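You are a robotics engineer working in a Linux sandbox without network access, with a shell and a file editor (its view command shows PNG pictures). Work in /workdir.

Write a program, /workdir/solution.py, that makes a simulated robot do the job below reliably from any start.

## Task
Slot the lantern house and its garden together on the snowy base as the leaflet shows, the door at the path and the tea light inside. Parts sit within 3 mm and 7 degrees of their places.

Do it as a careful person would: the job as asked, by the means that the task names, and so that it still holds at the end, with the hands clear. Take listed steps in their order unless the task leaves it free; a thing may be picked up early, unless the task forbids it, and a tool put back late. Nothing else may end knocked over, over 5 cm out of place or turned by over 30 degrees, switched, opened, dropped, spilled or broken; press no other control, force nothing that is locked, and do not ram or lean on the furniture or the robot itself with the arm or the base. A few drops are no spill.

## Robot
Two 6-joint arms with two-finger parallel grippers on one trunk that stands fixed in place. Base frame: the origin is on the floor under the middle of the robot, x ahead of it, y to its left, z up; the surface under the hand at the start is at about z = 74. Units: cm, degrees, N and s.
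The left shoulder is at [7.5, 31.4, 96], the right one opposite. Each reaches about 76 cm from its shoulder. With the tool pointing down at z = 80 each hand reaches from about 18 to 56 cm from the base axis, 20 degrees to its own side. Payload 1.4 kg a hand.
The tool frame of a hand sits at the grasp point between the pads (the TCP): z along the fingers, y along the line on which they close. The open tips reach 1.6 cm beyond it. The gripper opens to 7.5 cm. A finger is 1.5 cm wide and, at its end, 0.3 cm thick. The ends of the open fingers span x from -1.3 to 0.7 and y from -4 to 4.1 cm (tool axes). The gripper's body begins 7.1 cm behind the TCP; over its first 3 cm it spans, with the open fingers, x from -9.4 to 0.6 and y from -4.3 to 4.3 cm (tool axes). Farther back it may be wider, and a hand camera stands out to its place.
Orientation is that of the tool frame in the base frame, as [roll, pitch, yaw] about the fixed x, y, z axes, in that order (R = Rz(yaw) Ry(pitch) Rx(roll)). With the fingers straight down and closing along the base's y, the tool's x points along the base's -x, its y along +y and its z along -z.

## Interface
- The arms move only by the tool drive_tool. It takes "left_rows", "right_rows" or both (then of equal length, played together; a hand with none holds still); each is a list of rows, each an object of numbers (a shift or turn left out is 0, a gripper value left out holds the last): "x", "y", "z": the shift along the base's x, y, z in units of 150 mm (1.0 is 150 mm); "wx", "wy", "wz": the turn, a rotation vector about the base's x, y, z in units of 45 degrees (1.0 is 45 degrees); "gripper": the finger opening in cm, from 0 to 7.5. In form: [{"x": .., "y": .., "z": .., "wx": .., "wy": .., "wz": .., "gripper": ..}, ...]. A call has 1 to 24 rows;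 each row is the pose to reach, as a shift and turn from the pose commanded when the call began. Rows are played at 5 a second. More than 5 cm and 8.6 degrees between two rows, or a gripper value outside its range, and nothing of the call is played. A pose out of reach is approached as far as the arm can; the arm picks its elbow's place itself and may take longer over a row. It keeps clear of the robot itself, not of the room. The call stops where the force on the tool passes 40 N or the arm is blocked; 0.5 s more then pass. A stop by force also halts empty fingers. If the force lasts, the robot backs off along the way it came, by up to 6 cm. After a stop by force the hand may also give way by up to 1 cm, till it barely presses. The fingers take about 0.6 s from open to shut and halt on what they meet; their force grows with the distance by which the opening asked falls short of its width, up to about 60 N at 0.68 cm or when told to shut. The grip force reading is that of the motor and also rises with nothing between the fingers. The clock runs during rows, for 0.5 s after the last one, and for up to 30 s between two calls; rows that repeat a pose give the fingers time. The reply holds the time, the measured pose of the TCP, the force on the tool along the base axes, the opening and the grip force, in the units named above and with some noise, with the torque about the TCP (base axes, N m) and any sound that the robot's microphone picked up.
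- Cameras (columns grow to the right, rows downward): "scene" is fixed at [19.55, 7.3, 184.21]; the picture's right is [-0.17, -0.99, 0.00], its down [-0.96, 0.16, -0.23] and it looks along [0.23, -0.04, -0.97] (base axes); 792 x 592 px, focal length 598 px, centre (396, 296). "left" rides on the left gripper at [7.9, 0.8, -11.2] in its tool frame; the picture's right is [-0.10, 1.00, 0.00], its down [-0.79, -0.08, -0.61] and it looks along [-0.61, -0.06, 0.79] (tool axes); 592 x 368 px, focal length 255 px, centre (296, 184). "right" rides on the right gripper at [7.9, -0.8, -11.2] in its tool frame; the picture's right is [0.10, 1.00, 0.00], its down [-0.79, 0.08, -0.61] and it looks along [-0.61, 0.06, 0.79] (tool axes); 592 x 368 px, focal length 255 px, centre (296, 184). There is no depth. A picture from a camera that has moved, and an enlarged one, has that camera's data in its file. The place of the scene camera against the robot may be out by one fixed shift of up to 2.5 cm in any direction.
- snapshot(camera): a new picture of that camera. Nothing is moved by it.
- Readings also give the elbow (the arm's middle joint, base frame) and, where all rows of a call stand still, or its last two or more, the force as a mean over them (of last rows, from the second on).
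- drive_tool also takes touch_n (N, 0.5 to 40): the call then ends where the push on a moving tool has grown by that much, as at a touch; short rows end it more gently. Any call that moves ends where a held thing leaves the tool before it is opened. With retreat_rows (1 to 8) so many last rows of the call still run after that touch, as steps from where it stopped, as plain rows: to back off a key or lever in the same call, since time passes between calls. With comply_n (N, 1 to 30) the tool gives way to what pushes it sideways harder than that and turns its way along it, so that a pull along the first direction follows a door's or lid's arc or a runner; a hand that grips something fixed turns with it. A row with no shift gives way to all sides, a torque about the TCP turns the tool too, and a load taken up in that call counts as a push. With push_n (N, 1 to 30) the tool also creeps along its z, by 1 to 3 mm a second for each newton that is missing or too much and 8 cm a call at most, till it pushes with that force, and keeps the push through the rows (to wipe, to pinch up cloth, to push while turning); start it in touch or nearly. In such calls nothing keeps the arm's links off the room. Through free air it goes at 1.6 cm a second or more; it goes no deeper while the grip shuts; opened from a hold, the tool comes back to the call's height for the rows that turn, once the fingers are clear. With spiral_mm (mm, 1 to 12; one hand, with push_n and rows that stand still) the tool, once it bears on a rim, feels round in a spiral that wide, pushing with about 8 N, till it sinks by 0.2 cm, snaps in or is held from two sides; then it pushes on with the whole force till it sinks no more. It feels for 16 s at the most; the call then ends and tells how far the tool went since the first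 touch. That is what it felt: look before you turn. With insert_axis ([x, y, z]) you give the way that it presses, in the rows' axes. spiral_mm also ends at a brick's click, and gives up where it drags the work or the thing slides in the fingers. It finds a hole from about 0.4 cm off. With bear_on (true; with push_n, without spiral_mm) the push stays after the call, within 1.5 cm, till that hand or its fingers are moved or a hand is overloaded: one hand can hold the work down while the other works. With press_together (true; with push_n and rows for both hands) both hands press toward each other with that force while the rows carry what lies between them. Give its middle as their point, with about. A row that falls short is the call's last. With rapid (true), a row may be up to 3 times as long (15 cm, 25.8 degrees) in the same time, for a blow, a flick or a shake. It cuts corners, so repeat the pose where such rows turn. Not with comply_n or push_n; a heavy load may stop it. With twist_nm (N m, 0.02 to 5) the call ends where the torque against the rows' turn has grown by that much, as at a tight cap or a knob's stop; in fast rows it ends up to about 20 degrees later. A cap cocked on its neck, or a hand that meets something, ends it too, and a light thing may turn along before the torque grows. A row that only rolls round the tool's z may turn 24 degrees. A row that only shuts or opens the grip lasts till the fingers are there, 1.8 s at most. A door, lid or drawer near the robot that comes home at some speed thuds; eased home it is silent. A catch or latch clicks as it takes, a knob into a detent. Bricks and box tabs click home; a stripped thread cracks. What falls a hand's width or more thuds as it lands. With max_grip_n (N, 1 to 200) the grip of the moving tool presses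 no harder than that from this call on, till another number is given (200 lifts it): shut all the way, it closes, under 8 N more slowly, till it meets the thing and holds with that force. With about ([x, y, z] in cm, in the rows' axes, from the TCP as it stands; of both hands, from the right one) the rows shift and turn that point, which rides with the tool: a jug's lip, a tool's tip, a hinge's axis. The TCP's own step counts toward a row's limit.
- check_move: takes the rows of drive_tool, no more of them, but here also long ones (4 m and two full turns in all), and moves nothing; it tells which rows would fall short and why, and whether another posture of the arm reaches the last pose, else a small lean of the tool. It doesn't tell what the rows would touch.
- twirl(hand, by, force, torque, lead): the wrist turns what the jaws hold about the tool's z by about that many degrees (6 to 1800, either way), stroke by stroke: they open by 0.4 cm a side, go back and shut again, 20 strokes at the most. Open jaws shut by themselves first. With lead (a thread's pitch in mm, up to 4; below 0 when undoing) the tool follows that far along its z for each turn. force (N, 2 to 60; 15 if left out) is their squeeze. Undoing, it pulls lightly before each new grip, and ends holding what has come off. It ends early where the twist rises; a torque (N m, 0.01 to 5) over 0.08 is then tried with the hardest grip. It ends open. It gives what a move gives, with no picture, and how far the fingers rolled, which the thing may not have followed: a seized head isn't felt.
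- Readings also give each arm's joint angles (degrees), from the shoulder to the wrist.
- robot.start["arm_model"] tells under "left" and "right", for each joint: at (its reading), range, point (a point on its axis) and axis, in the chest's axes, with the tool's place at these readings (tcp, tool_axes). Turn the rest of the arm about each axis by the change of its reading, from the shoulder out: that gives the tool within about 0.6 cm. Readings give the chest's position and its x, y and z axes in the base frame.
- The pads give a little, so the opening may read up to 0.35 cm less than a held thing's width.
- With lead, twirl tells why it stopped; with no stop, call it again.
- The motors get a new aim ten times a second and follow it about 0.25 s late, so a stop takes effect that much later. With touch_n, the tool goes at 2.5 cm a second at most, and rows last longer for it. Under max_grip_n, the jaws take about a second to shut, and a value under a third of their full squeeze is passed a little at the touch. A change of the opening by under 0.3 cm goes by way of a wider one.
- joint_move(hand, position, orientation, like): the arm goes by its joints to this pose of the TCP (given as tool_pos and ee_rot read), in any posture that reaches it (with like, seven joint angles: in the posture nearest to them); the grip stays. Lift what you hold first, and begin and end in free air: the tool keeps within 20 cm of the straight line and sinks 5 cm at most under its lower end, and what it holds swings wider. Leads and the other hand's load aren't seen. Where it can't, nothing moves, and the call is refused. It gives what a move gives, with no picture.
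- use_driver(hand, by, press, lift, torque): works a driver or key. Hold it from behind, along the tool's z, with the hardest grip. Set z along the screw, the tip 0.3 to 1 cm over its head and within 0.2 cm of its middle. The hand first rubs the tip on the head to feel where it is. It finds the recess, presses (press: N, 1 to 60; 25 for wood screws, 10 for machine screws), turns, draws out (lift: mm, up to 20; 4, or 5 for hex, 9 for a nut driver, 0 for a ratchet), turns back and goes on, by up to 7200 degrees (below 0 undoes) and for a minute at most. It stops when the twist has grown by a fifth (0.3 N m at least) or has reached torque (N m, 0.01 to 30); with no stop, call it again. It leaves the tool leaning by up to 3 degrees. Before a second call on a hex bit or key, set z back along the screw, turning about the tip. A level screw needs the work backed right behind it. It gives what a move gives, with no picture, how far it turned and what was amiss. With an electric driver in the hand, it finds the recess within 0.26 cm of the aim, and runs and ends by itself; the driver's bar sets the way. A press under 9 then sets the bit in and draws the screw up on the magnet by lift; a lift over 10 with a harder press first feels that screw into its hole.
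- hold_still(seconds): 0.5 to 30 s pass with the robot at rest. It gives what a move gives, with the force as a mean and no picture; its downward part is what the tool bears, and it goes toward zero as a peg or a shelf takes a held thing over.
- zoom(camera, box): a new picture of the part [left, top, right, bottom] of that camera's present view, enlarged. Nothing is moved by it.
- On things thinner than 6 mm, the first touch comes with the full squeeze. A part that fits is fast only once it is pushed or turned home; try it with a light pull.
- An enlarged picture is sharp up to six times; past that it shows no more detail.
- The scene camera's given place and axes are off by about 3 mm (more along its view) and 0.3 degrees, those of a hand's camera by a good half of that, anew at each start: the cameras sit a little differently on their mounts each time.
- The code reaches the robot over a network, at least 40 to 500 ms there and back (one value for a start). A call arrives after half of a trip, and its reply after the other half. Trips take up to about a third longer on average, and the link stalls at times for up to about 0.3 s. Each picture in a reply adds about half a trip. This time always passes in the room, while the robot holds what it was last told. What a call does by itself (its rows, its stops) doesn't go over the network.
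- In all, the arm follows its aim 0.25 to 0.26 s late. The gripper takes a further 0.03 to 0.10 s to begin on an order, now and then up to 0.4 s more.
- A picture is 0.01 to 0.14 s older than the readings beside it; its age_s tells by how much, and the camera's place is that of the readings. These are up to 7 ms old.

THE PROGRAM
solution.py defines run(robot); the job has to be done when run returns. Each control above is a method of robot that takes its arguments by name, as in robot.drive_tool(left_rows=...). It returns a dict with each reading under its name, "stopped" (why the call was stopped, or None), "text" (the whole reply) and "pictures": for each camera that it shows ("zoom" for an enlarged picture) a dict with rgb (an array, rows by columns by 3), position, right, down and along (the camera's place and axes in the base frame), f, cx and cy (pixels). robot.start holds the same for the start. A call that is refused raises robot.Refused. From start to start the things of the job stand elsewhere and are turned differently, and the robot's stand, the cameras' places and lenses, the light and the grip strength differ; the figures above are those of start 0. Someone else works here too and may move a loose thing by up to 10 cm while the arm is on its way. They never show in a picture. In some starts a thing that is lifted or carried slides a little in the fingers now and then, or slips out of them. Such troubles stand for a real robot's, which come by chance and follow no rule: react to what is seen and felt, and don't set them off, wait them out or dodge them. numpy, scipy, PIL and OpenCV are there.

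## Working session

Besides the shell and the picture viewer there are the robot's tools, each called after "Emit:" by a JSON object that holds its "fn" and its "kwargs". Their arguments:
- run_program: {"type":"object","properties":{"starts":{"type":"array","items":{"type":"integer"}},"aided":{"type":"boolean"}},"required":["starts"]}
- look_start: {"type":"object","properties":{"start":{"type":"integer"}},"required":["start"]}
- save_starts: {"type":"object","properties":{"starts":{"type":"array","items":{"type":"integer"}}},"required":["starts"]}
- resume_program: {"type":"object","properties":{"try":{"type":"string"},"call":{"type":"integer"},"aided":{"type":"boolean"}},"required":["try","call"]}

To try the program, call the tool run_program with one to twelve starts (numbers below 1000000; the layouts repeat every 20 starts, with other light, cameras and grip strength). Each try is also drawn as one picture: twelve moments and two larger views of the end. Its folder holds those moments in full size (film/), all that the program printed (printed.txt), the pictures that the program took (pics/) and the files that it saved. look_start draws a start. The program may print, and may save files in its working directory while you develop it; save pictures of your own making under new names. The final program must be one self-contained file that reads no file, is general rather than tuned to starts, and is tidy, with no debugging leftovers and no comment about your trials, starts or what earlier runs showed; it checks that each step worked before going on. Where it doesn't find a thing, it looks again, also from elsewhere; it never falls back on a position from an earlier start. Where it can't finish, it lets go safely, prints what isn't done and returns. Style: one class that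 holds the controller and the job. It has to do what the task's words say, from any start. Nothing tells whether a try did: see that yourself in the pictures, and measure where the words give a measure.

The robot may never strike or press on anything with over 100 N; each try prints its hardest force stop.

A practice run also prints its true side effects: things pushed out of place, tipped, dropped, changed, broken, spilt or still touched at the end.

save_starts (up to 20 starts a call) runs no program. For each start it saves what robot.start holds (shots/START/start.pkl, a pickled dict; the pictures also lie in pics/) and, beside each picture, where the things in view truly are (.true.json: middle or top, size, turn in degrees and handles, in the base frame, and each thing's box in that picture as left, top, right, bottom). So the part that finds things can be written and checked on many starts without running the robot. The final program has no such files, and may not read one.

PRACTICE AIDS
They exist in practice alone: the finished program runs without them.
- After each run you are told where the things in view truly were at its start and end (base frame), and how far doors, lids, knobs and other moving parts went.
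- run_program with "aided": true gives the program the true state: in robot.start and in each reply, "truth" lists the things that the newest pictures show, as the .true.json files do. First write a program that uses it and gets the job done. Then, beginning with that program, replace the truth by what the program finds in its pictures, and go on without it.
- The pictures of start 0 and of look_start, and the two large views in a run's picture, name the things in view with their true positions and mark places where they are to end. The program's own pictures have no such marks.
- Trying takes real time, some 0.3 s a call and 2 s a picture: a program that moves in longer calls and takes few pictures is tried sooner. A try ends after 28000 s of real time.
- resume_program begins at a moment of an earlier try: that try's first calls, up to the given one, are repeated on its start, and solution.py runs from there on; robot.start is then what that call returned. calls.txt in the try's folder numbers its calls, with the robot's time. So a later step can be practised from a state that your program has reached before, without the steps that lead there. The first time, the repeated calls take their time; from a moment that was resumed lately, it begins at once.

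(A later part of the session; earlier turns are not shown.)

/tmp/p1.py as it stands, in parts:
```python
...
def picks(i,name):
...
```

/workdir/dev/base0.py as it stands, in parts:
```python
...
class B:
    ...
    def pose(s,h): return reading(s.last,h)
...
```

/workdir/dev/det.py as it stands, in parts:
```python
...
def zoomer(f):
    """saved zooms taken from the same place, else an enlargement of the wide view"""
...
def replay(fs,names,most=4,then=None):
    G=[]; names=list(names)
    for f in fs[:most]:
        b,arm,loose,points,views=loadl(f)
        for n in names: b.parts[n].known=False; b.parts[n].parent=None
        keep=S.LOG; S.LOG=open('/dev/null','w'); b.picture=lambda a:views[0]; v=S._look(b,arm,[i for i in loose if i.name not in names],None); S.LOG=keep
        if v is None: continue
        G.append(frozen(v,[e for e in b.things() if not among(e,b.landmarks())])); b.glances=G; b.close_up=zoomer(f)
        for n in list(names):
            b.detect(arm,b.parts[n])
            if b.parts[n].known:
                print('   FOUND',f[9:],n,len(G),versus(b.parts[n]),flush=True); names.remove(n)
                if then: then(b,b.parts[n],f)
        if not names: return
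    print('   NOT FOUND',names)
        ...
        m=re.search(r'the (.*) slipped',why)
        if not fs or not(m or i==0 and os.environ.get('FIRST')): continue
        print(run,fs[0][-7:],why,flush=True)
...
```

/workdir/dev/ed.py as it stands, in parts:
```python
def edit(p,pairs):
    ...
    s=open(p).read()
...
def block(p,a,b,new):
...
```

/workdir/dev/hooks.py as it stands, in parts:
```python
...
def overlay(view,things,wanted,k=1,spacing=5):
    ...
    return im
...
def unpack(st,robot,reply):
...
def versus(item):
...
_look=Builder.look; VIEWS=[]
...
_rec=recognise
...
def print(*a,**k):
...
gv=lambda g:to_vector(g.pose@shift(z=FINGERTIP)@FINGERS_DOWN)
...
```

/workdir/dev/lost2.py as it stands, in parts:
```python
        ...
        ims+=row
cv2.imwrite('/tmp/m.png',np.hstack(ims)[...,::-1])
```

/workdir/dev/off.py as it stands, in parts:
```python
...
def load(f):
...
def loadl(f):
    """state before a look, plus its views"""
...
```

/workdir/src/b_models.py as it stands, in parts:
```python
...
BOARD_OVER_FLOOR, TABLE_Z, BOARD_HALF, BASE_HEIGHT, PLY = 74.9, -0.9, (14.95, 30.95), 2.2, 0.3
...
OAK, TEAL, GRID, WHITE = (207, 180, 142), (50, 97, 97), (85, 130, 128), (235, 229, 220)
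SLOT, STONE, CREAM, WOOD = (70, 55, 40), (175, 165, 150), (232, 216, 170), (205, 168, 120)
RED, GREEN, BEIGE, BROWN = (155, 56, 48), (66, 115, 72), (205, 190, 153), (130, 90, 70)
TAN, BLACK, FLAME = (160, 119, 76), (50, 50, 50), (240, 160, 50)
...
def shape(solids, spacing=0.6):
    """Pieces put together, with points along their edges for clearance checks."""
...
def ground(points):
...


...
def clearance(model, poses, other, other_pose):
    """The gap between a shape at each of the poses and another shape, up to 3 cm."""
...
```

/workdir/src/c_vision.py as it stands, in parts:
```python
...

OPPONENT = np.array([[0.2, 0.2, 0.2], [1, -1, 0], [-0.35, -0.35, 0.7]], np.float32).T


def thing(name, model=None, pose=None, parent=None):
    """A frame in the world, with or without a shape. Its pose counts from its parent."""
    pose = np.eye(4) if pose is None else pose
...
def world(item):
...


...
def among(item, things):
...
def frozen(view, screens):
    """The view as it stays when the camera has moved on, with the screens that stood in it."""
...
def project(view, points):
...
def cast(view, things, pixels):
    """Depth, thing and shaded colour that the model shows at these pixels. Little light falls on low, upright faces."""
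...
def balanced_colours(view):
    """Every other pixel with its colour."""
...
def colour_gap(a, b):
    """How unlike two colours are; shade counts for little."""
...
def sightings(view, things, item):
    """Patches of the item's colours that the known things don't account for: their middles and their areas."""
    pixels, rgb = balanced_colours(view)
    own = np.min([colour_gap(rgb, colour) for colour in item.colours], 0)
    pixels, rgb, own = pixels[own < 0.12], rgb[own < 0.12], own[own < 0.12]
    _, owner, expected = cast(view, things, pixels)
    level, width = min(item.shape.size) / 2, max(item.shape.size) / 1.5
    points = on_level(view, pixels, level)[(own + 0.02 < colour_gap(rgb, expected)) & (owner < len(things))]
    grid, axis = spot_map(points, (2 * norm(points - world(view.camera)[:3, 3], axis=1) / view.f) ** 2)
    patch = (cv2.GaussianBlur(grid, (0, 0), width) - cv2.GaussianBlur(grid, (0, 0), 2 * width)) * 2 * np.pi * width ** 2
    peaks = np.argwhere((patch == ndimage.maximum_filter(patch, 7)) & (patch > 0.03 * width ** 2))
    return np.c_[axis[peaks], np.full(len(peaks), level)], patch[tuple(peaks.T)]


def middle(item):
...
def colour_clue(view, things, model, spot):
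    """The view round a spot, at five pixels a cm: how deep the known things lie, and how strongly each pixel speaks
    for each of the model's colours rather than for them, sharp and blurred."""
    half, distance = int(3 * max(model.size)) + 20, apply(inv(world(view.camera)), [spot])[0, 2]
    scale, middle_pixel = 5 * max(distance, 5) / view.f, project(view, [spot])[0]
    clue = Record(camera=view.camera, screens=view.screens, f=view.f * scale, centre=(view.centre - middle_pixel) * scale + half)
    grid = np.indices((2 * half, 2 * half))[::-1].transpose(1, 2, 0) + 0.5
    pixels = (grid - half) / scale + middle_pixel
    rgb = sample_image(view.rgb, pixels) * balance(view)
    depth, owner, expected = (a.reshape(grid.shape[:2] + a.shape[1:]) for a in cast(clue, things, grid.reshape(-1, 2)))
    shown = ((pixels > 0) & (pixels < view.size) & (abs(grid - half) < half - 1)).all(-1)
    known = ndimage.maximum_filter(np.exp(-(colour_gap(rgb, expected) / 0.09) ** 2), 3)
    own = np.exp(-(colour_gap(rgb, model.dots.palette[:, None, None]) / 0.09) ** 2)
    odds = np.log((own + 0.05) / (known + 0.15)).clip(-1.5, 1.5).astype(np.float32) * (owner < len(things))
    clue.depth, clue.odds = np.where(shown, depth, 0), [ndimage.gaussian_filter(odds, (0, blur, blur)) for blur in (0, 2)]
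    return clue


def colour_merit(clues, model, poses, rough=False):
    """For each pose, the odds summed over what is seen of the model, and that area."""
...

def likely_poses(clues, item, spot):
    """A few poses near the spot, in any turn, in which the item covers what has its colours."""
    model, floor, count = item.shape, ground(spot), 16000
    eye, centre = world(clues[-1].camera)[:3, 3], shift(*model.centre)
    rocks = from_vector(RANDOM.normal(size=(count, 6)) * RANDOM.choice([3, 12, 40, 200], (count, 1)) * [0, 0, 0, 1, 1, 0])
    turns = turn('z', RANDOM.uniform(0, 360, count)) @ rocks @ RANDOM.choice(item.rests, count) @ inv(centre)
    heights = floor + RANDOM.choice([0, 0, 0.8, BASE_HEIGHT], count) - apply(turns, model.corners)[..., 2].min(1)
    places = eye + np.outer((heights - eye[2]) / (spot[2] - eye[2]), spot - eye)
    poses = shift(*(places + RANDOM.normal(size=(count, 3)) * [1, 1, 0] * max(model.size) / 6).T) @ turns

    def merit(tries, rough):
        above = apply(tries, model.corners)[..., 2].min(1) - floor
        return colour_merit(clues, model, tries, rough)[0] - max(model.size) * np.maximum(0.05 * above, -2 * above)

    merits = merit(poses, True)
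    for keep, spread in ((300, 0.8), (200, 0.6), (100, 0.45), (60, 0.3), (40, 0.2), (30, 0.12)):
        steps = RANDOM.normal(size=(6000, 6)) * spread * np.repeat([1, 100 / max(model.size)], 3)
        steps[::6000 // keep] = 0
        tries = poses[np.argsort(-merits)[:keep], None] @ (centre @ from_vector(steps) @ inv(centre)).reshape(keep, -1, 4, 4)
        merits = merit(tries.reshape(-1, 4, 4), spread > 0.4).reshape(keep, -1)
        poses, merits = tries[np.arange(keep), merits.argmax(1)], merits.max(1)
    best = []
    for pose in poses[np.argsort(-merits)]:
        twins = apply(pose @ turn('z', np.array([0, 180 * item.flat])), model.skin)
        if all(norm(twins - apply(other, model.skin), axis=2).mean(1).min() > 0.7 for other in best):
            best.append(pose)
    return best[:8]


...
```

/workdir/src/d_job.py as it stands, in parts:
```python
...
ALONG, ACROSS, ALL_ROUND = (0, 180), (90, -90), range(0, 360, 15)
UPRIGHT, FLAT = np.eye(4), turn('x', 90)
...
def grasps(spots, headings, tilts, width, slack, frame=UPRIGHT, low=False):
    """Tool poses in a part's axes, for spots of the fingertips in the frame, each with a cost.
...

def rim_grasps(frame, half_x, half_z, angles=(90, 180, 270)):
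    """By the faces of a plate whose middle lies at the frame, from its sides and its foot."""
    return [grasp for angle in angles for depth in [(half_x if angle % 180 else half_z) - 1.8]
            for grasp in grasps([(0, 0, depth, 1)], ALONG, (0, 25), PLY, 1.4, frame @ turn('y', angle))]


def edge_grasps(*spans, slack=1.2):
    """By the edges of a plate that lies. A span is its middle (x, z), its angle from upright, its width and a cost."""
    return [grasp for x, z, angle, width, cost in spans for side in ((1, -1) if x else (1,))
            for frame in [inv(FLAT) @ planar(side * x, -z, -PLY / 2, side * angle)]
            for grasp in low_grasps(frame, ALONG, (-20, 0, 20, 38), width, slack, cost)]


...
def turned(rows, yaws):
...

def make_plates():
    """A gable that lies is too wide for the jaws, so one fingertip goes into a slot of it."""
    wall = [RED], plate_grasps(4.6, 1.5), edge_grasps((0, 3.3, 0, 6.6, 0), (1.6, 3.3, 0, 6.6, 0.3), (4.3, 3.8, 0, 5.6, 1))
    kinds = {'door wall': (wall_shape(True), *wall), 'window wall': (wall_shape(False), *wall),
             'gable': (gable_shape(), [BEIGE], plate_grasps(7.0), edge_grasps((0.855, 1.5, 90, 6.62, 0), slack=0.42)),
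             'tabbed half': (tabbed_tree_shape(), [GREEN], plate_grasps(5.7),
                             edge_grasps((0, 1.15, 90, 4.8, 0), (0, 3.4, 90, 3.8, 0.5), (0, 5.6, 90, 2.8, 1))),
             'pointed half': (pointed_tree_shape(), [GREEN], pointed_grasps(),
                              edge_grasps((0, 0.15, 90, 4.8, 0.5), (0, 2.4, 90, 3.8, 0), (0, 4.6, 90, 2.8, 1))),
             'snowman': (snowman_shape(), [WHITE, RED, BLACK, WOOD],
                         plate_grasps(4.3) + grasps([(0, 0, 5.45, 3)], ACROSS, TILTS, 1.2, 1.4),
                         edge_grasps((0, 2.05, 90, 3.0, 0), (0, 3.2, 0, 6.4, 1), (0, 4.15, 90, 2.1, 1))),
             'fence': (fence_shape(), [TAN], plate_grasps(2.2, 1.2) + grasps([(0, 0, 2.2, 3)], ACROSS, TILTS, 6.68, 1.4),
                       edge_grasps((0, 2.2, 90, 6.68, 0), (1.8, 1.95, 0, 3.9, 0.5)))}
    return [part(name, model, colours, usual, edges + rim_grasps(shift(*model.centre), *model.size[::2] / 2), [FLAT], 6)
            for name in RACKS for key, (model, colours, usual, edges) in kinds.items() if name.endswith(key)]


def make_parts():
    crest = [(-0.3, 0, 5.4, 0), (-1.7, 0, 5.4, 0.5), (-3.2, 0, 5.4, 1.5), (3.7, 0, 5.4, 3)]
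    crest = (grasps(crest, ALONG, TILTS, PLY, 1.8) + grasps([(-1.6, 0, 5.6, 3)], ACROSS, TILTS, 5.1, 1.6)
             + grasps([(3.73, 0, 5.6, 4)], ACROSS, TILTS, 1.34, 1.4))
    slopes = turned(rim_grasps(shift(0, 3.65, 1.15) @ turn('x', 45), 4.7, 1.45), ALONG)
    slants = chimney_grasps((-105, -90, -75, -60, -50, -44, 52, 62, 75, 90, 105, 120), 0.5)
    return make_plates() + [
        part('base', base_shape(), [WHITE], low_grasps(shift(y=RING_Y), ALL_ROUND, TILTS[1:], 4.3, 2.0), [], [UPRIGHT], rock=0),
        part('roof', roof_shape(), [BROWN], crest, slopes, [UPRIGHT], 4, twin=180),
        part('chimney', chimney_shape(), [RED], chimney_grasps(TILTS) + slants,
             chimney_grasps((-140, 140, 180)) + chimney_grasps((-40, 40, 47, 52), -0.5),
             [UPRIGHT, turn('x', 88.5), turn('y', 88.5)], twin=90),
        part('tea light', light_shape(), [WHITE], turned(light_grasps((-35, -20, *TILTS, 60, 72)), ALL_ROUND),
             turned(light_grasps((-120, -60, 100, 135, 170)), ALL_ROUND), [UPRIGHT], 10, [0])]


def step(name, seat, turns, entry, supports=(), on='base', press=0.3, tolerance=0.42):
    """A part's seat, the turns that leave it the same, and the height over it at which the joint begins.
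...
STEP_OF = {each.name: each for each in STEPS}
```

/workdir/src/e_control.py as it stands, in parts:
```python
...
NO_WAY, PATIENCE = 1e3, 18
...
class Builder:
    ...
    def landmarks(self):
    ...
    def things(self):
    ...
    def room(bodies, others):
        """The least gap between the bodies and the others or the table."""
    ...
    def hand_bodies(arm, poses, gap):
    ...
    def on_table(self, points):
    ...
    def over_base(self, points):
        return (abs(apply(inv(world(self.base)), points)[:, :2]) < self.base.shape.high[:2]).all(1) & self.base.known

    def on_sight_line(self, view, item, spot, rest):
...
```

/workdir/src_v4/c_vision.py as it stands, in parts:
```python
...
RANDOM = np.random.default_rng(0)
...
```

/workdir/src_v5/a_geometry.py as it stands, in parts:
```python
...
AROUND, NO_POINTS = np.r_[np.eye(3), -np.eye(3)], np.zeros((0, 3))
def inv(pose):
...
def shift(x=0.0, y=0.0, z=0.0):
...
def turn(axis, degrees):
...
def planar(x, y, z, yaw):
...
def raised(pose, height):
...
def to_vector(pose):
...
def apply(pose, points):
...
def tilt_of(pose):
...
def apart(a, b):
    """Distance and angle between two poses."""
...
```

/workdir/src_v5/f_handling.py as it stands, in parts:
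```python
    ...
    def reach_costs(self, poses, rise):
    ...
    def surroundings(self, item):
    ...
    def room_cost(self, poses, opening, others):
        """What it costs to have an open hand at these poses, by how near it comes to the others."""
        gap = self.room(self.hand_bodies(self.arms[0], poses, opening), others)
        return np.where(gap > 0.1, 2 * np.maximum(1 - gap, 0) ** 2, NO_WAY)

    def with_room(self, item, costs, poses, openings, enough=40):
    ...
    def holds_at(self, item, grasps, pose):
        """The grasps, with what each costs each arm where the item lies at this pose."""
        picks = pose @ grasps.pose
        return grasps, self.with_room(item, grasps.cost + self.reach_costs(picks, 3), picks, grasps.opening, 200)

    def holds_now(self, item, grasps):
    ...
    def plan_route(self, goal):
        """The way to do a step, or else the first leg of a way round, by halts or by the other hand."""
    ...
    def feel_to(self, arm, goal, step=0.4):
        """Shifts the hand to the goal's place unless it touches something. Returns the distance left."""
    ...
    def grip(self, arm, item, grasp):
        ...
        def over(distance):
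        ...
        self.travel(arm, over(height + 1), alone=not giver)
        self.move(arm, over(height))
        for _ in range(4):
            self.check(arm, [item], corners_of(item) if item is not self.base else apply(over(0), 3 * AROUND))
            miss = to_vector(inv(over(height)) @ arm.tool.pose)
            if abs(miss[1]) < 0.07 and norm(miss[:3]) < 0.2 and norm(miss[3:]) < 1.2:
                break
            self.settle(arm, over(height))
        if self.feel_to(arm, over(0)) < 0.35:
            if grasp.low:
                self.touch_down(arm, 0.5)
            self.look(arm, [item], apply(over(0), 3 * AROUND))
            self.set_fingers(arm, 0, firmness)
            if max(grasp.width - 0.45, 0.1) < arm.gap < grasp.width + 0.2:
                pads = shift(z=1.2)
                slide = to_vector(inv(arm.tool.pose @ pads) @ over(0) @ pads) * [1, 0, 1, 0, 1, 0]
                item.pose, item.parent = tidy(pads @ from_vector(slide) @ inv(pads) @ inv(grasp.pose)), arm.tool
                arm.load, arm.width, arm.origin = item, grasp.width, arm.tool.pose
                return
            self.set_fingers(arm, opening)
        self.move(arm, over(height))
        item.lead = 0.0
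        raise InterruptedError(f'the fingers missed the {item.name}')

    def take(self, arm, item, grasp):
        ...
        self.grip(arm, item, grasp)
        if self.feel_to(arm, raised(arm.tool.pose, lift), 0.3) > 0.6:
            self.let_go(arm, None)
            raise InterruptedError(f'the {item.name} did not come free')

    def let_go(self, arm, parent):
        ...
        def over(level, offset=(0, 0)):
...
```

```bash
cd /workdir && python3 - <<'E'
import sys; sys.path.insert(0,'dev')
from ed import *
edit('c_vision.py',[
("own = np.min([colour_gap(rgb, colour) for colour in item.colours], 0)","own = np.min([colour_gap(rgb, HALF_SHADE * np.array(colour)) for colour in item.colours], 0)"),
("colour_gap(rgb, model.dots.palette[:, None, None])","colour_gap(rgb, HALF_SHADE * model.dots.palette[:, None, None])"),
("np.float32).T\n\n\ndef thing","np.float32).T\nHALF_SHADE = 0.65\n\n\ndef thing"),
("def likely_poses(clues, item, spot):","def likely_poses(clues, item, spot, floor):"),
('''in which the item covers what has its colours."""
    model, floor, count = item.shape, ground(spot), 16000''','''in which the item covers what has its colours and keeps above the floor."""
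    model, count = item.shape, 16000'''),
("heights = floor + RANDOM","heights = ground(spot) + RANDOM"),
("""        above = apply(tries, model.corners)[..., 2].min(1) - floor
""","""        corners = apply(tries, model.corners)
        above = (corners[..., 2] - floor(corners)).min(1)
"""),
])
edit('e_control.py',[
("likely_poses(clues, item, spot)","likely_poses(clues, item, spot, self.floor)"),
("""        return (abs(apply(inv(world(self.base)), points)[:, :2]) < self.base.shape.high[:2]).all(1) & self.base.known
""","""        return (abs(apply(inv(world(self.base)), points)[..., :2]) < self.base.shape.high[:2]).all(-1) & self.base.known

    def floor(self, points):
        \"\"\"How low a thing can be at these places, in a slot as well.\"\"\"
        return np.where(self.over_base(points), BASE_HEIGHT - 0.8, ground(points))
"""),
])
E
sed -i 's/^        if not fs or not(m or/        if os.environ.get("ONLY") and not(m and m[1] in os.environ["ONLY"]): continue\n&/' dev/det.py
bash dev/make.sh; export OMP_NUM_THREADS=1 ONLY="fence snowman tea light second tabbed half"; (python3 dev/det.py 025_start72 025_start73 025_start75 > /tmp/a.txt 2>&1 & python3 dev/det.py 025_start76 025_start78 025_start79 > /tmp/b.txt 2>&1; wait); cat /tmp/a.txt /tmp/b.txt | sed 's/  */ /g' | grep -v "fake zoom" | grep -v "sure -\?0.[0-2]" | cut -c1-150 | head -150
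```

```text
025_start72 l672.pk NOTE the second tabbed half slipped out of the fingers; look
 4 c0 recognise second tabbed half 2 [-5.09 26.04 0.53] 0.74/270 sure 0.90 err [-0.03 0.04 -0.07] yaw -89.9/-90.1 tilt 96.5/97 2.1s
 FOUND start72/l672.pk second tabbed half 1 err [-0.03 0.04 -0.07] yaw -89.9/-90.1 tilt 96.5/97
025_start72 1004.pk NOTE the fence slipped out of the fingers; looking round
 9 c0 recognise fence 2 [3.67 9.06 4.73] 0.15/312 sure 0.35 err [-1.47 0.26 2.83] yaw 16.4/-153.1 tilt 133.5/0 1.3s
 12 c0 recognise fence 2 [-11.35 -28.17 -0.03] 0.46/128 sure 0.37 err [-16.49 -36.97 -1.93] yaw 85.1/-153.1 tilt 93.1/0 2.3s
 NOT FOUND ['fence']
025_start73 l499.pk NOTE the snowman slipped out of the fingers; looking round
 54 c0 recognise snowman 2 [24.51 16.88 -0.91] 0.37/66 sure 0.30 err [20.61 0.18 -1.81] yaw -160.4/-90.0 tilt 74.2/104 1.3s
 NOT FOUND ['snowman']
025_start73 l923.pk NOTE the fence slipped out of the fingers; looking round
 84 c0 recognise fence 3 [-7.34 18.53 3.73] 0.36/65 sure 0.56 err [-6.34 16.23 0.03] yaw 71.2/-47.0 tilt 133.1/21 0.9s
 NOT FOUND ['fence']
025_start75 l083.pk OTE the tea light slipped out of the fingers; looking round
 100 c0 recognise tea light 2 [ 2.19 -14.03 1.7 ] 0.61/136 sure 0.74 err [-0.01 -0.03 0. ] yaw -2.2/176.0 tilt 0.9/0 0.3s
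 104 c0 recognise tea light 3 [ 2.21 -14.02 1.67] 0.64/121 sure 0.78 err [ 0.01 -0.02 -0.03] yaw -3.6/176.0 tilt 1.0/0 1.2s
 FOUND start75/l094.pk tea light 2 err [ 0.01 -0.02 -0.03] yaw -3.6/176.0 tilt 1.0/0
025_start75 l642.pk NOTE the second tabbed half slipped out of the fingers; look
 106 c0 recognise second tabbed half 2 [ 7.05 -2.61 0. ] 0.89/92 sure 1.03 err [ 0.05 -0.11 -0.1 ] yaw -22.9/157.0 tilt 90.2/90 1.3s
 FOUND start75/l642.pk second tabbed half 1 err [ 0.05 -0.11 -0.1 ] yaw -22.9/157.0 tilt 90.2/90
025_start76 l637.pk NOTE the second tabbed half slipped out of the fingers; look
 4 c0 recognise second tabbed half 2 [-13.08 -1.78 2.53] 0.27/157 sure 0.34 err [ 0.32 -1.58 -2.57] yaw 7.3/-175.0 tilt 113.3/0 2.9s
 8 c0 recognise second tabbed half 2 [-13.34 -0.35 4.72] 0.95/214 sure 1.09 err [ 0.06 -0.15 -0.38] yaw 4.6/-175.0 tilt 0.2/0 2.3s
 FOUND start76/l637.pk second tabbed half 1 err [ 0.06 -0.15 -0.38] yaw 4.6/-175.0 tilt 0.2/0
025_start76 l803.pk NOTE the snowman slipped out of the fingers; looking round
 17 c0 recognise snowman 2 [13.73 20.53 -0.07] 0.22/90 sure 0.36 err [22.13 15.93 -4.47] yaw 140.5/-176.0 tilt 113.3/0 1.7s
 31 c0 recognise snowman 3 [13.58 20.13 0.04] 0.19/103 sure 0.34 err [21.98 15.53 -4.36] yaw 131.3/-176.0 tilt 115.8/0 1.8s
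 NOT FOUND ['snowman']
025_start78 l837.pk NOTE the snowman slipped out of the fingers; looking round
 NOT FOUND ['snowman']
025_start79 l557.pk NOTE the second tabbed half slipped out of the fingers; look
 62 c0 recognise second tabbed half 2 [-4.97 26.11 0.45] 0.64/217 sure 0.83 err [ 0.03 0.11 -0.15] yaw -89.9/-90.0 tilt 98.0/97 1.6s
 63 c0 recognise second tabbed half 2 [-5.02 26.06 0.62] 0.65/228 sure 0.84 err [-0.02 0.06 0.02] yaw -90.1/-90.0 tilt 98.1/97 0.9s
 FOUND start79/l557.pk second tabbed half 1 err [-0.02 0.06 0.02] yaw -90.1/-90.0 tilt 98.1/97
```

```bash
cd /workdir && cat > dev/sig.py <<'E'
import sys; sys.path.insert(0,'/workdir')
from dev.det import *
S.LOG=open('/dev/null','w'); ims=[]
for spec in sys.argv[1:]:
    run,c,name=spec.split(':'); name=name.replace('_',' ')
    b,arm,loose,points,views=loadl('runs/%s/l%s.pk'%(run,c)); it=b.parts[name]; it.known=False; it.parent=None
    b.picture=lambda a:views[0]; v=S._look(b,arm,[i for i in loose if i is not it],None)
    g=frozen(v,[e for e in b.things() if not among(e,b.landmarks())]); th=b.landmarks()
    pixels,rgb=balanced_colours(g); own=np.min([colour_gap(rgb,HALF_SHADE*np.array(c)) for c in it.colours],0)
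    _,owner,ex=cast(g,th,pixels); m=(own<0.12)&(own+0.02<colour_gap(rgb,ex))&(owner<len(th))
    im=g.rgb.astype(np.uint8).copy(); a=im.copy(); M=cv2.resize(m.reshape(184,296).astype(np.uint8),(592,368),interpolation=0)>0; a[M]=(255,0,255)
    spots,areas=sightings(g,th,it); o=np.argsort(-areas); o=o[b.on_table(spots[o])]
    for k,(s,ar) in enumerate(zip(spots[o][:5],areas[o])):
        p=project(g,[s])[0].astype(int); cv2.putText(a,'%d:%.1f'%(k,ar),tuple(p),0,0.45,(255,255,0),1)
    ims.append(np.hstack([im,a,cv2.resize(np.clip(ex,0,255).reshape(184,296,3).astype(np.uint8),(592,368))]))
cv2.imwrite('/tmp/m.png',np.vstack(ims)[...,::-1])
E
export OMP_NUM_THREADS=1; python3 dev/sig.py 025_start72:1004:fence 025_start73:499:snowman 025_start73:935:fence | tail
```

```text
(no output)
```

View /tmp/m.png

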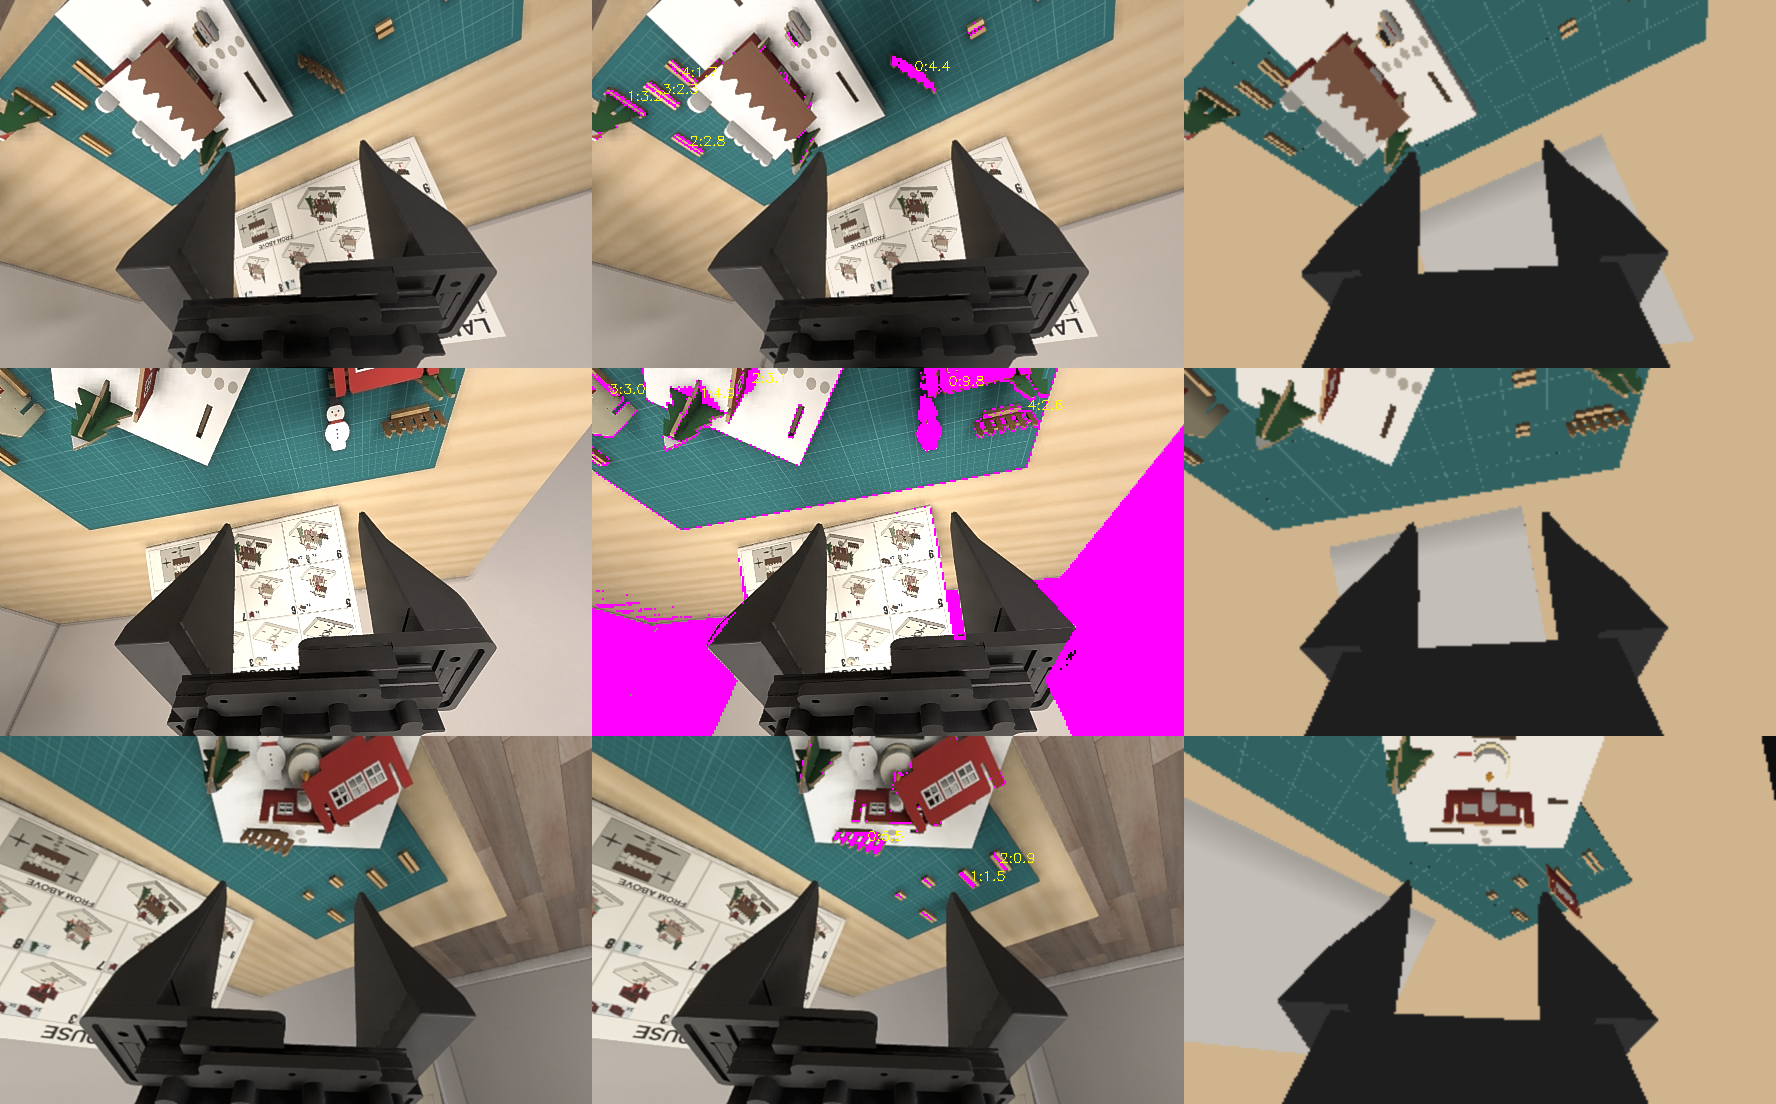

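```bash
cd /workdir && python3 - <<'E'
import sys; sys.path.insert(0,'dev')
from ed import *
edit('c_vision.py',[("RANDOM.choice(item.rests, count)","RANDOM.choice(item.rests + [np.eye(4)], count)")])
edit('d_job.py',[("[WHITE, RED, BLACK, WOOD]","[WHITE, RED, BLACK]")])
edit('f_handling.py',[
("""        gap = self.room(self.hand_bodies(self.arms[0], poses, opening), others)
        return np.where(gap > 0.1, 2 * np.maximum(1 - gap, 0) ** 2, NO_WAY)
""","""        body, *fingers = self.hand_bodies(self.arms[0], poses, opening)
        wide, gap = self.room([body], others), self.room(fingers, others)
        cost = 6 * np.maximum(1.3 - wide, 0) ** 2 + 2 * np.maximum(1 - gap, 0) ** 2
        return np.where(np.minimum(wide, gap) > 0.1, cost, NO_WAY)
"""),
("        picks = pose @ grasps.pose\n","        picks = raised(pose @ grasps.pose, 0.25 * grasps.low)\n"),
("if self.feel_to(arm, over(0)) < 0.35:","if self.feel_to(arm, over(0)) < np.clip(0.4 * height - 0.3, 0.35, 0.7):"),
("""        item.lead = 0.0
        raise""","""        item.lead = 0.0
        shun(item, grasp)
        raise"""),
("""            self.let_go(arm, None)
            raise InterruptedError(f'the {item.name} did not come free')""","""            self.let_go(arm, None)
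            shun(item, grasp)
            raise InterruptedError(f'the {item.name} did not come free')"""),
])
edit('d_job.py',[("def make_plates():",'''def shun(item, grasp):
    """Makes a grasp that has failed, and those like it, dearer."""
    for rows in (item.grasps, item.all_grasps):
        distance, angle = apart(grasp.pose, rows.pose)
        rows.cost += 3 * np.exp(-(distance / 1.5) ** 2 - (angle / 25) ** 2)


def make_plates():''')])
E
cat > dev/fall.py <<'E'
import sys,glob,time; sys.path.insert(0,'/workdir')
from dev.off import *
S.LOG=open('/dev/null','w')
for f in sorted(glob.glob('/workdir/dev/fallen/*.pk'))[int(sys.argv[1])::2]:
    st,reply,name,vs=pickle.load(open(f,'rb')); b=unpack(st,None,reply); it=b.parts[name]; t=time.time()
    for a in b.arms: a.load=None
    h=b.holds_now(it,it.all_grasps); w=b.plan_route(STEP_OF[name])
    print(f[-15:-3],name,middle(it),'tilt %d'%tilt_of(it.pose),'holds',(h[1]<NO_WAY).sum(1),'%.1f'%w.cost,*(() if w.cost>=NO_WAY else (w.step.on if w.step else 'HANDOVER',w.arm.hand,gv(w.grasp),'w %.1f'%w.grasp.width)),'%.0fs'%(time.time()-t),flush=True)
E
cat > dev/fall.sh <<'E'
export OMP_NUM_THREADS=1; cd /workdir; python3 dev/fall.py 0 2>&1 | tail -30 > /tmp/a.txt & python3 dev/fall.py 1 2>&1 | tail -30 > /tmp/b.txt; wait; cat /tmp/a.txt /tmp/b.txt | sort | sed 's/  */ /g' | cut -c1-170
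E
bash dev/make.sh; export OMP_NUM_THREADS=1 ONLY="fence snowman"; (python3 dev/det.py 025_start72 025_start73 > /tmp/a.txt 2>&1 & python3 dev/det.py 025_start76 025_start78 > /tmp/b.txt 2>&1; wait); cat /tmp/a.txt /tmp/b.txt | sed 's/  */ /g' | grep -v "fake zoom" | grep -v "sure -\?0.[0-3]" | cut -c1-150 | head -150; bash dev/fall.sh
```

```text
025_start72 1004.pk NOTE the fence slipped out of the fingers; looking round
 NOT FOUND ['fence']
025_start73 l499.pk NOTE the snowman slipped out of the fingers; looking round
 48 c0 recognise snowman 3 [21.67 13.33 -1.11] 0.67/49 sure 0.56 err [17.77 -3.37 -2.01] yaw -89.3/-90.0 tilt 61.9/104 0.7s
 NOT FOUND ['snowman']
025_start73 l923.pk NOTE the fence slipped out of the fingers; looking round
 59 c0 recognise fence 2 [-10.41 0.34 2.4 ] 0.67/63 sure 0.42 err [-9.41 -1.96 -1.3 ] yaw 64.6/-47.0 tilt 64.3/21 1.6s
 60 c0 recognise fence 2 [-10.13 -0.03 2.41] 0.66/63 sure 0.42 err [-9.13 -2.33 -1.29] yaw 68.6/-47.0 tilt 57.4/21 0.8s
 NOT FOUND ['fence']
025_start76 l803.pk NOTE the snowman slipped out of the fingers; looking round
 NOT FOUND ['snowman']
025_start78 l837.pk NOTE the snowman slipped out of the fingers; looking round
 NOT FOUND ['snowman']
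_start72_279 second gable [ -9.1 -21.94 5.51] tilt 1 holds [5 5] 0.8 base right [ 0. 0. 7. 0. -10. 0.] w 0.3 0s
_start72_548 first tabbed half [4.84 4.21 1.75] tilt 63 holds [0 0] 1000.0 1s
_start72_672 second tabbed half [-5.09 26.04 0.53] tilt 96 holds [6 0] 7.5 HANDOVER left [ 0. 0.22 0.77 -54.34 54.34 77.6 ] w 4.8 1s
_start73_187 window wall [-3.78 21.41 2.47] tilt 58 holds [0 0] 1000.0 1s
_start73_499 snowman [ 3.61 16.67 0.98] tilt 110 holds [0 0] 1000.0 1s
_start75_083 tea light [ 2.21 -14.02 1.67] tilt 1 holds [0 1] 3.1 base right [-0. 0. 0.7 0. -0. 90. ] w 3.6 1s
_start75_328 second gable [ -8.97 -21.69 4.6 ] tilt 0 holds [4 4] 0.9 base right [ 0. 0. 7. 0. -10. 0.] w 0.3 0s
_start75_428 roof [ 3.04 -17.73 3.45] tilt 0 holds [20 44] 0.9 base right [ -0.3 0. 5.4 15.69 -0. 179.32] w 0.3 0s
_start75_642 second tabbed half [ 7.05 -2.61 0. ] tilt 90 holds [10 1] 8.5 HANDOVER right [ 0. 0.22 0.77 -54.34 54.34 77.6 ] w 4.8 1s
_start76_165 door wall [-8.89 10.32 1.25] tilt 104 holds [4 0] 10.9 HANDOVER left [ -4.3 0.01 3.8 0. 127.28 127.28] w 5.6 1s
_start76_397 second gable [ -6.93 -25.72 2.24] tilt 65 holds [1 9] 4.9 base right [ 0. 0. 7. 0. -30. 0.] w 0.3 0s
_start76_637 second tabbed half [-13.34 -0.35 4.72] tilt 0 holds [1 1] 1.0 base left [ 0. 0. 5.7 0. -20. 0. ] w 0.3 0s
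_start78_069 chimney [-10.58 -39.33 0.89] tilt 1 holds [ 0 38] 0.7 roof right [ 0. 0. 2.3 0. -10. 0. ] w 2.6 0s
_start79_238 first gable [ -8.85 -19.14 4.57] tilt 35 holds [0 0] 1000.0 0s
_start79_372 second gable [ 3. -21.24 0.12] tilt 89 holds [2 9] 7.2 HANDOVER right [ -0.85 0.22 1.12 -54.34 54.34 77.6 ] w 6.6 1s
_start79_557 second tabbed half [-5.02 26.06 0.62] tilt 98 holds [4 0] 8.7 HANDOVER left [ 0. 0.01 1.15 -69.28 69.28 69.28] w 4.8 1s
```

```bash
cd /workdir && cat > /tmp/t.py <<'E'
import sys; sys.path.insert(0,'/workdir')
from dev.det import *
S.LOG=open('/dev/null','w')
f='runs/025_start72/l1004.pk'; name='fence'
b,arm,loose,points,views=loadl(f); it=b.parts[name]; it.known=False; it.parent=None
b.picture=lambda a:views[0]; v=S._look(b,arm,[i for i in loose if i is not it],None)
g=frozen(v,[e for e in b.things() if not among(e,b.landmarks())]); th=b.landmarks()
spots,areas=sightings(g,th,it); o=np.argsort(-areas); spot=spots[o][b.on_table(spots[o])][0]
z=frozen(zoomer(f)(arm,g,spot+0.8*max(it.shape.size)*AROUND),g.screens)
clues=[colour_clue(z,th,it.shape,spot)]
true=planar(5.14,8.8,0,-153.1)
print(spot,'true merit',colour_merit(clues,it.shape,true[None]))
P=likely_poses(clues,it,spot,b.floor)
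for p,m,a in zip(P,*colour_merit(clues,it.shape,np.array(P))): it.pose=p; print('%.1f/%.1f'%(m,a),versus(it))
print(S._rec([g,z],clues,th,it,[true],0.3,5),it.share,it.amount,versus(it))
o=clues[0].odds[0]; print(it.shape.dots.palette)
cv2.imwrite('/tmp/m.png',np.hstack([overlay(z,th+[it],[it],1,4)[...,::-1]]+[cv2.cvtColor(cv2.resize((128+80*k).astype(np.uint8),(368,368),interpolation=0),cv2.COLOR_GRAY2BGR) for k in o]))
E
export OMP_NUM_THREADS=1; python3 /tmp/t.py | tail -20
```

```text
[5.75 8.75 0.15] true merit (array([9.1]), array([12.03]))
12.3/10.3 err [-1.43 -0.05  1.81] yaw 95.3/-153.1 tilt 96.9/0
12.4/10.3 err [-0.88  0.09  1.71] yaw -175.3/-153.1 tilt 52.3/0
12.2/10.5 err [-0.39  0.19  1.2 ] yaw -175.1/-153.1 tilt 50.4/0
12.2/11.4 err [-1.16  0.22  2.31] yaw 59.9/-153.1 tilt 114.1/0
12.5/10.5 err [-1.14  0.21  2.45] yaw -170.0/-153.1 tilt 47.2/0
12.2/11.0 err [-1.58  0.28  3.17] yaw -66.6/-153.1 tilt 92.0/0
12.1/11.1 err [-1.41  0.25  2.64] yaw 92.2/-153.1 tilt 94.5/0
11.9/10.6 err [-2.32  0.01  3.4 ] yaw -54.5/-153.1 tilt 89.5/0
0.7557584258246863 0.6325359795149069 288.49309388628893 err [-0.12  0.03  0.32] yaw -153.2/-153.1 tilt 1.0/0
[[160 119  76]
 [205 168 120]]
```

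View /tmp/m.png

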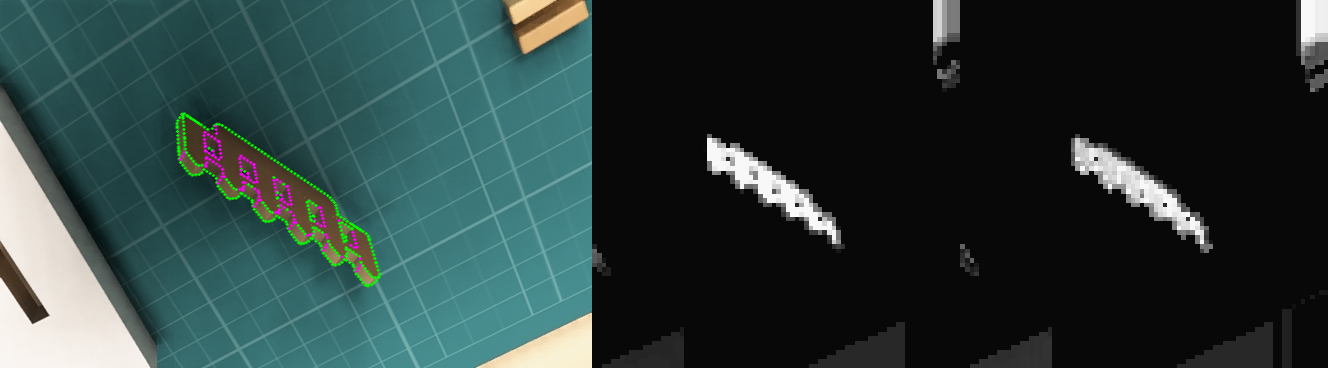

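```bash
cd /workdir && python3 - <<'E'
import sys; sys.path.insert(0,'dev')
from ed import *
edit('c_vision.py',[("RANDOM.choice(item.rests + [np.eye(4)], count)","RANDOM.choice(item.rests, count)"),
("""        return colour_merit(clues, model, tries, rough)[0] - max(model.size) * np.maximum(0.05 * above, -2 * above)
""","""        total, area = colour_merit(clues, model, tries, rough)
        return total - (area + 5) * np.maximum(0.1 * above, -above)
""")])
block('d_job.py','def rim_grasps(','def edge_grasps','''def rim_grasps(frame, points, angles):
    """By the faces of a plate that lies in the frame's x and z and has these points, from several sides."""
    rows = []
    for side, offset in product(frame @ turn('y', np.array(angles)), (-0.3, 0, 0.3)):
        x, _, z = apply(inv(side), points).T
        across = x.min() + (0.5 + offset) * np.ptp(x)
        rows += grasps([(across, 0, z[abs(x - across) < 0.6].max() - 1.6, 1 + abs(offset))], ALONG, [0], PLY, 1.4, side)
    return rows


''')
edit('d_job.py',[
("rim_grasps(shift(*model.centre), *model.size[::2] / 2), [FLAT], 6)","rim_grasps(UPRIGHT, model.skin, ALL_ROUND[::2]), [FLAT, UPRIGHT], 6)"),
("""    slopes = turned(rim_grasps(shift(0, 3.65, 1.15) @ turn('x', 45), 4.7, 1.45), ALONG)
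""","""    eave = shift(0, 3.65, 1.15) @ turn('x', 45)
    slopes = turned(rim_grasps(eave, apply(eave, np.mgrid[-4.7:4.8:0.47, :1, -1.45:1.5:0.58].reshape(3, -1).T), range(90, 271, 30)), ALONG)
"""),
])
E
cat > dev/fall2.py <<'E'
import sys,glob,time; sys.path.insert(0,'/workdir')
from dev.off import *
from collections import Counter
S.LOG=open('/dev/null','w')
for f in sys.argv[1:]:
    st,reply,name,vs=pickle.load(open('/workdir/dev/fallen/%s.pk'%f,'rb')); b=unpack(st,None,reply); it=b.parts[name]
    for a in b.arms: a.load=None
    G=it.all_grasps; picks=raised(it.pose@G.pose,0.25*G.low); rc=b.reach_costs(picks,3); others=b.surroundings(it); print(f,name,to_vector(it.pose),len(G))
    rows=[]
    for i in np.flatnonzero(rc.min(0)<NO_WAY):
        B=b.hand_bodies(b.arms[0],picks[i:i+1],G.opening[i]); gaps=[(clearance(m,p,o.shape,world(o))[0],o.name,k) for k,(m,p) in enumerate(B) for o in others]; gaps.sort()
        rows.append((-gaps[0][0],'  %s w%.1f rc %.0f %s'%(gv(G[i]),G.width[i],rc[:,i].min(),[('%.2f'%g,n,k) for g,n,k in gaps[:2]])))
    for r in sorted(rows)[:8]: print(r[1])
E
bash dev/make.sh; export OMP_NUM_THREADS=1 ONLY="fence snowman"; (python3 dev/det.py 025_start72 025_start73 > /tmp/a.txt 2>&1 & python3 dev/det.py 025_start76 025_start78 > /tmp/b.txt 2>&1; wait); cat /tmp/a.txt /tmp/b.txt | sed 's/  */ /g' | grep -v "fake zoom" | grep -v "sure -\?0.[0-3]" | cut -c1-150 | head -150; bash dev/fall.sh; python3 dev/fall2.py 025_start72_548 025_start73_187 025_start79_238 | sed 's/  */ /g' | tail -40
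```

```text
025_start72 1004.pk NOTE the fence slipped out of the fingers; looking round
 5 c0 recognise fence 2 [5.03 8.82 2.19] 0.64/288 sure 0.77 err [-0.1 0.02 0.29] yaw 26.8/-153.1 tilt 1.0/0 3.3s
 7 c0 recognise fence 2 [5.01 8.83 2.25] 0.64/289 sure 0.77 err [-0.13 0.03 0.35] yaw 26.7/-153.1 tilt 1.1/0 1.4s
 FOUND start72/l1004.pk fence 1 err [-0.13 0.03 0.35] yaw 26.7/-153.1 tilt 1.1/0
025_start73 l499.pk NOTE the snowman slipped out of the fingers; looking round
 15 c0 recognise snowman 2 [ 3.33 16.67 1.51] 0.61/210 sure 0.76 err [-0.57 -0.03 0.61] yaw 98.5/-90.0 tilt 122.1/104 1.3s
 FOUND start73/l499.pk snowman 1 err [-0.57 -0.03 0.61] yaw 98.5/-90.0 tilt 122.1/104
025_start73 l923.pk NOTE the fence slipped out of the fingers; looking round
 20 c0 recognise fence 2 [-0.91 2.07 4.17] 0.41/302 sure 0.40 err [ 0.09 -0.23 0.47] yaw 135.6/-47.0 tilt 8.4/21 3.7s
 38 c0 recognise fence 2 [-1.3 2.01 4.14] 0.73/413 sure 0.80 err [-0.3 -0.29 0.44] yaw -45.1/-47.0 tilt 22.7/21 4.2s
 41 c0 recognise fence 3 [-1.31 2.01 4.15] 0.69/468 sure 0.70 err [-0.31 -0.29 0.45] yaw -45.1/-47.0 tilt 22.8/21 1.0s
 NOT FOUND ['fence']
025_start76 l803.pk NOTE the snowman slipped out of the fingers; looking round
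 27 c0 recognise snowman 3 [14.09 20.88 -0.39] 0.31/51 sure 0.47 err [22.49 16.28 -4.79] yaw 152.3/-176.0 tilt 104.1/0 1.2s
 NOT FOUND ['snowman']
025_start78 l837.pk NOTE the snowman slipped out of the fingers; looking round
 46 c0 recognise snowman 2 [-8.3 -6.42 5.72] 0.58/94 sure 0.51 err [-5.3 -8.82 2.22] yaw 115.1/-58.0 tilt 6.5/99 2.4s
 NOT FOUND ['snowman']
_start72_004 fence [5.01 8.83 2.25] tilt 1 holds [24 6] 0.5 base left [ 0. 0. 2.2 0. -10. 0. ] w 0.3 0s
_start72_279 second gable [ -9.1 -21.94 5.51] tilt 1 holds [ 8 12] 0.8 base right [ 0. 0. 7. 0. -10. 0.] w 0.3 0s
_start72_548 first tabbed half [4.84 4.21 1.75] tilt 63 holds [0 0] 1000.0 1s
_start72_672 second tabbed half [-5.09 26.04 0.53] tilt 96 holds [6 0] 7.5 HANDOVER left [ 0. 0.22 0.77 -54.34 54.34 77.6 ] w 4.8 1s
_start73_187 window wall [-3.78 21.41 2.47] tilt 58 holds [0 0] 1000.0 1s
_start73_499 snowman [ 3.33 16.67 1.51] tilt 122 holds [0 0] 1000.0 1s
_start75_083 tea light [ 2.21 -14.02 1.67] tilt 1 holds [0 1] 3.1 base right [-0. 0. 0.7 0. -0. 90. ] w 3.6 1s
_start75_328 second gable [ -8.97 -21.69 4.6 ] tilt 0 holds [8 9] 0.9 base right [ 0. 0. 7. 0. -10. 0.] w 0.3 0s
_start75_428 roof [ 3.04 -17.73 3.45] tilt 0 holds [20 44] 0.9 base right [ -0.3 0. 5.4 15.69 -0. 179.32] w 0.3 0s
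_start75_642 second tabbed half [ 7.05 -2.61 0. ] tilt 90 holds [10 1] 7.9 HANDOVER right [ 0. 0.22 0.77 -54.34 54.34 77.6 ] w 4.8 1s
_start76_165 door wall [-8.89 10.32 1.25] tilt 104 holds [4 0] 11.3 HANDOVER left [ -3.92 0.22 3.8 20.53 -116.4 -116.4 ] w 5.6 1s
_start76_397 second gable [ -6.93 -25.72 2.24] tilt 65 holds [ 1 11] 4.9 base right [ 0. 0. 7. 0. -30. 0.] w 0.3 0s
_start76_637 second tabbed half [-13.34 -0.35 4.72] tilt 0 holds [1 1] 1.0 base left [ 0. 0. 5.7 0. -20. 0. ] w 0.3 0s
_start78_069 chimney [-10.58 -39.33 0.89] tilt 1 holds [ 0 38] 0.7 roof right [ 0. 0. 2.3 0. -10. 0. ] w 2.6 0s
_start79_238 first gable [ -8.85 -19.14 4.57] tilt 35 holds [0 1] 17.6 HANDOVER right [ -3.59 0. 3.11 -46.59 -0. 173.87] w 0.3 2s
_start79_372 second gable [ 3. -21.24 0.12] tilt 89 holds [2 9] 7.7 HANDOVER right [ -0.85 0.22 1.12 -54.34 54.34 77.6 ] w 6.6 1s
_start79_557 second tabbed half [-5.02 26.06 0.62] tilt 98 holds [4 0] 9.6 HANDOVER left [ 0. 0.01 1.15 -69.28 69.28 69.28] w 4.8 1s
025_start72_548 first tabbed half [ 5. 7.7 0.02 -1.31 -93.3 150.19] 110
 [ 0. 0. 5.7 15.69 -0. 179.32] w0.3 rc 3 [('-0.98', 'roof', 0), ('-0.67', 'base', 2)]
 [ 0. 0. 5.7 -15.69 0. 179.32] w0.3 rc 6 [('-1.23', 'window wall', 0), ('-0.70', 'base', 2)]
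 [ 0. 0. 5.7 31.26 -0. 177.27] w0.3 rc 5 [('-1.40', 'roof', 0), ('-1.19', 'door wall', 0)]
 [ 0. 0. 5.7 0. -0. 180. ] w0.3 rc 5 [('-1.43', 'window wall', 0), ('-0.64', 'base', 2)]
 [ 0. 0. 6.2 0. -0. 180. ] w0.3 rc 5 [('-1.43', 'window wall', 0), ('-0.42', 'base', 2)]
 [ -1.44 0. 5.65 0. -0. 180. ] w0.3 rc 5 [('-1.45', 'window wall', 0), ('-0.69', 'base', 2)]
 [ 1.44 0. 5.65 0. -0. 180. ] w0.3 rc 5 [('-1.66', 'second gable', 0), ('-1.40', 'window wall', 0)]
 [ 1.44 0. 5.65 0. -0. 0. ] w0.3 rc 4 [('-2.05', 'window wall', 0), ('-1.75', 'tea light', 0)]
025_start73_187 window wall [-6.6 21.42 0.76 44.59 46.26 79.39] 154
 [ -1.22 0.22 3.3 -89. -15.69 15.69] w6.6 rc 2 [('0.04', 'board', 1), ('0.38', 'first tabbed half', 2)]
 [ -1.98 0.38 3.3 36.28 105.38 105.38] w6.6 rc 2 [('0.03', 'board', 2), ('0.07', 'first tabbed half', 1)]
 [ -1.6 0.01 3.3 -90. -0. 0. ] w6.6 rc 2 [('0.01', 'board', 1), ('0.27', 'first tabbed half', 2)]
 [ 0.38 0.22 3.3 -89. -15.69 15.69] w6.6 rc 1 [('-0.02', 'board', 1), ('1.29', 'second tabbed half', 2)]
 [ 0.38 0.38 3.3 -86.39 -29.75 29.75] w6.6 rc 2 [('-0.02', 'board', 1), ('0.58', 'door wall', 0)]
 [ -0.38 0.38 3.3 36.28 105.38 105.38] w6.6 rc 2 [('-0.02', 'board', 2), ('0.96', 'second tabbed half', 1)]
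 [ -0.38 0.22 3.3 20.53 116.4 116.4 ] w6.6 rc 1 [('-0.03', 'board', 2), ('1.07', 'first tabbed half', 1)]
 [ 0. 0.01 3.3 -90. -0. 0. ] w6.6 rc 2 [('-0.04', 'board', 1), ('0.24', 'second tabbed half', 2)]
025_start79_238 first gable [ -8.85 -16.44 0.84 0.05 55.44 -171.24] 102
 [ -3.59 0. 3.11 -46.59 -0. 173.87] w0.3 rc 3 [('0.55', 'second gable', 2), ('0.68', 'first pointed half', 0)]
 [ 0. 0. 7. 0. -0. 180.] w0.3 rc 1 [('-0.10', 'second gable', 2), ('0.22', 'second gable', 1)]
 [ 2.4 0. 5.6 0. -0. 180. ] w0.3 rc 2 [('-0.12', 'second gable', 2), ('0.27', 'second gable', 1)]
 [ 0. 0. 7.6 0. -0. 180. ] w0.3 rc 1 [('-0.14', 'second gable', 2), ('0.20', 'second gable', 1)]
 [ 0. 0. 7. 15.69 -0. 179.32] w0.3 rc 3 [('-0.14', 'second gable', 2), ('0.22', 'second gable', 1)]
 [ 0.42 0. 7.59 -46.59 -0. 173.87] w0.3 rc 3 [('-0.15', 'second gable', 2), ('0.25', 'second gable', 1)]
 [ 0. 0. 7. -15.69 0. 179.32] w0.3 rc 2 [('-0.15', 'second gable', 2), ('0.21', 'second gable', 1)]
 [ -1.69 0. 5.53 -46.59 -0. 173.87] w0.3 rc 3 [('-0.18', 'second gable', 2), ('0.08', 'first pointed half', 0)]
```

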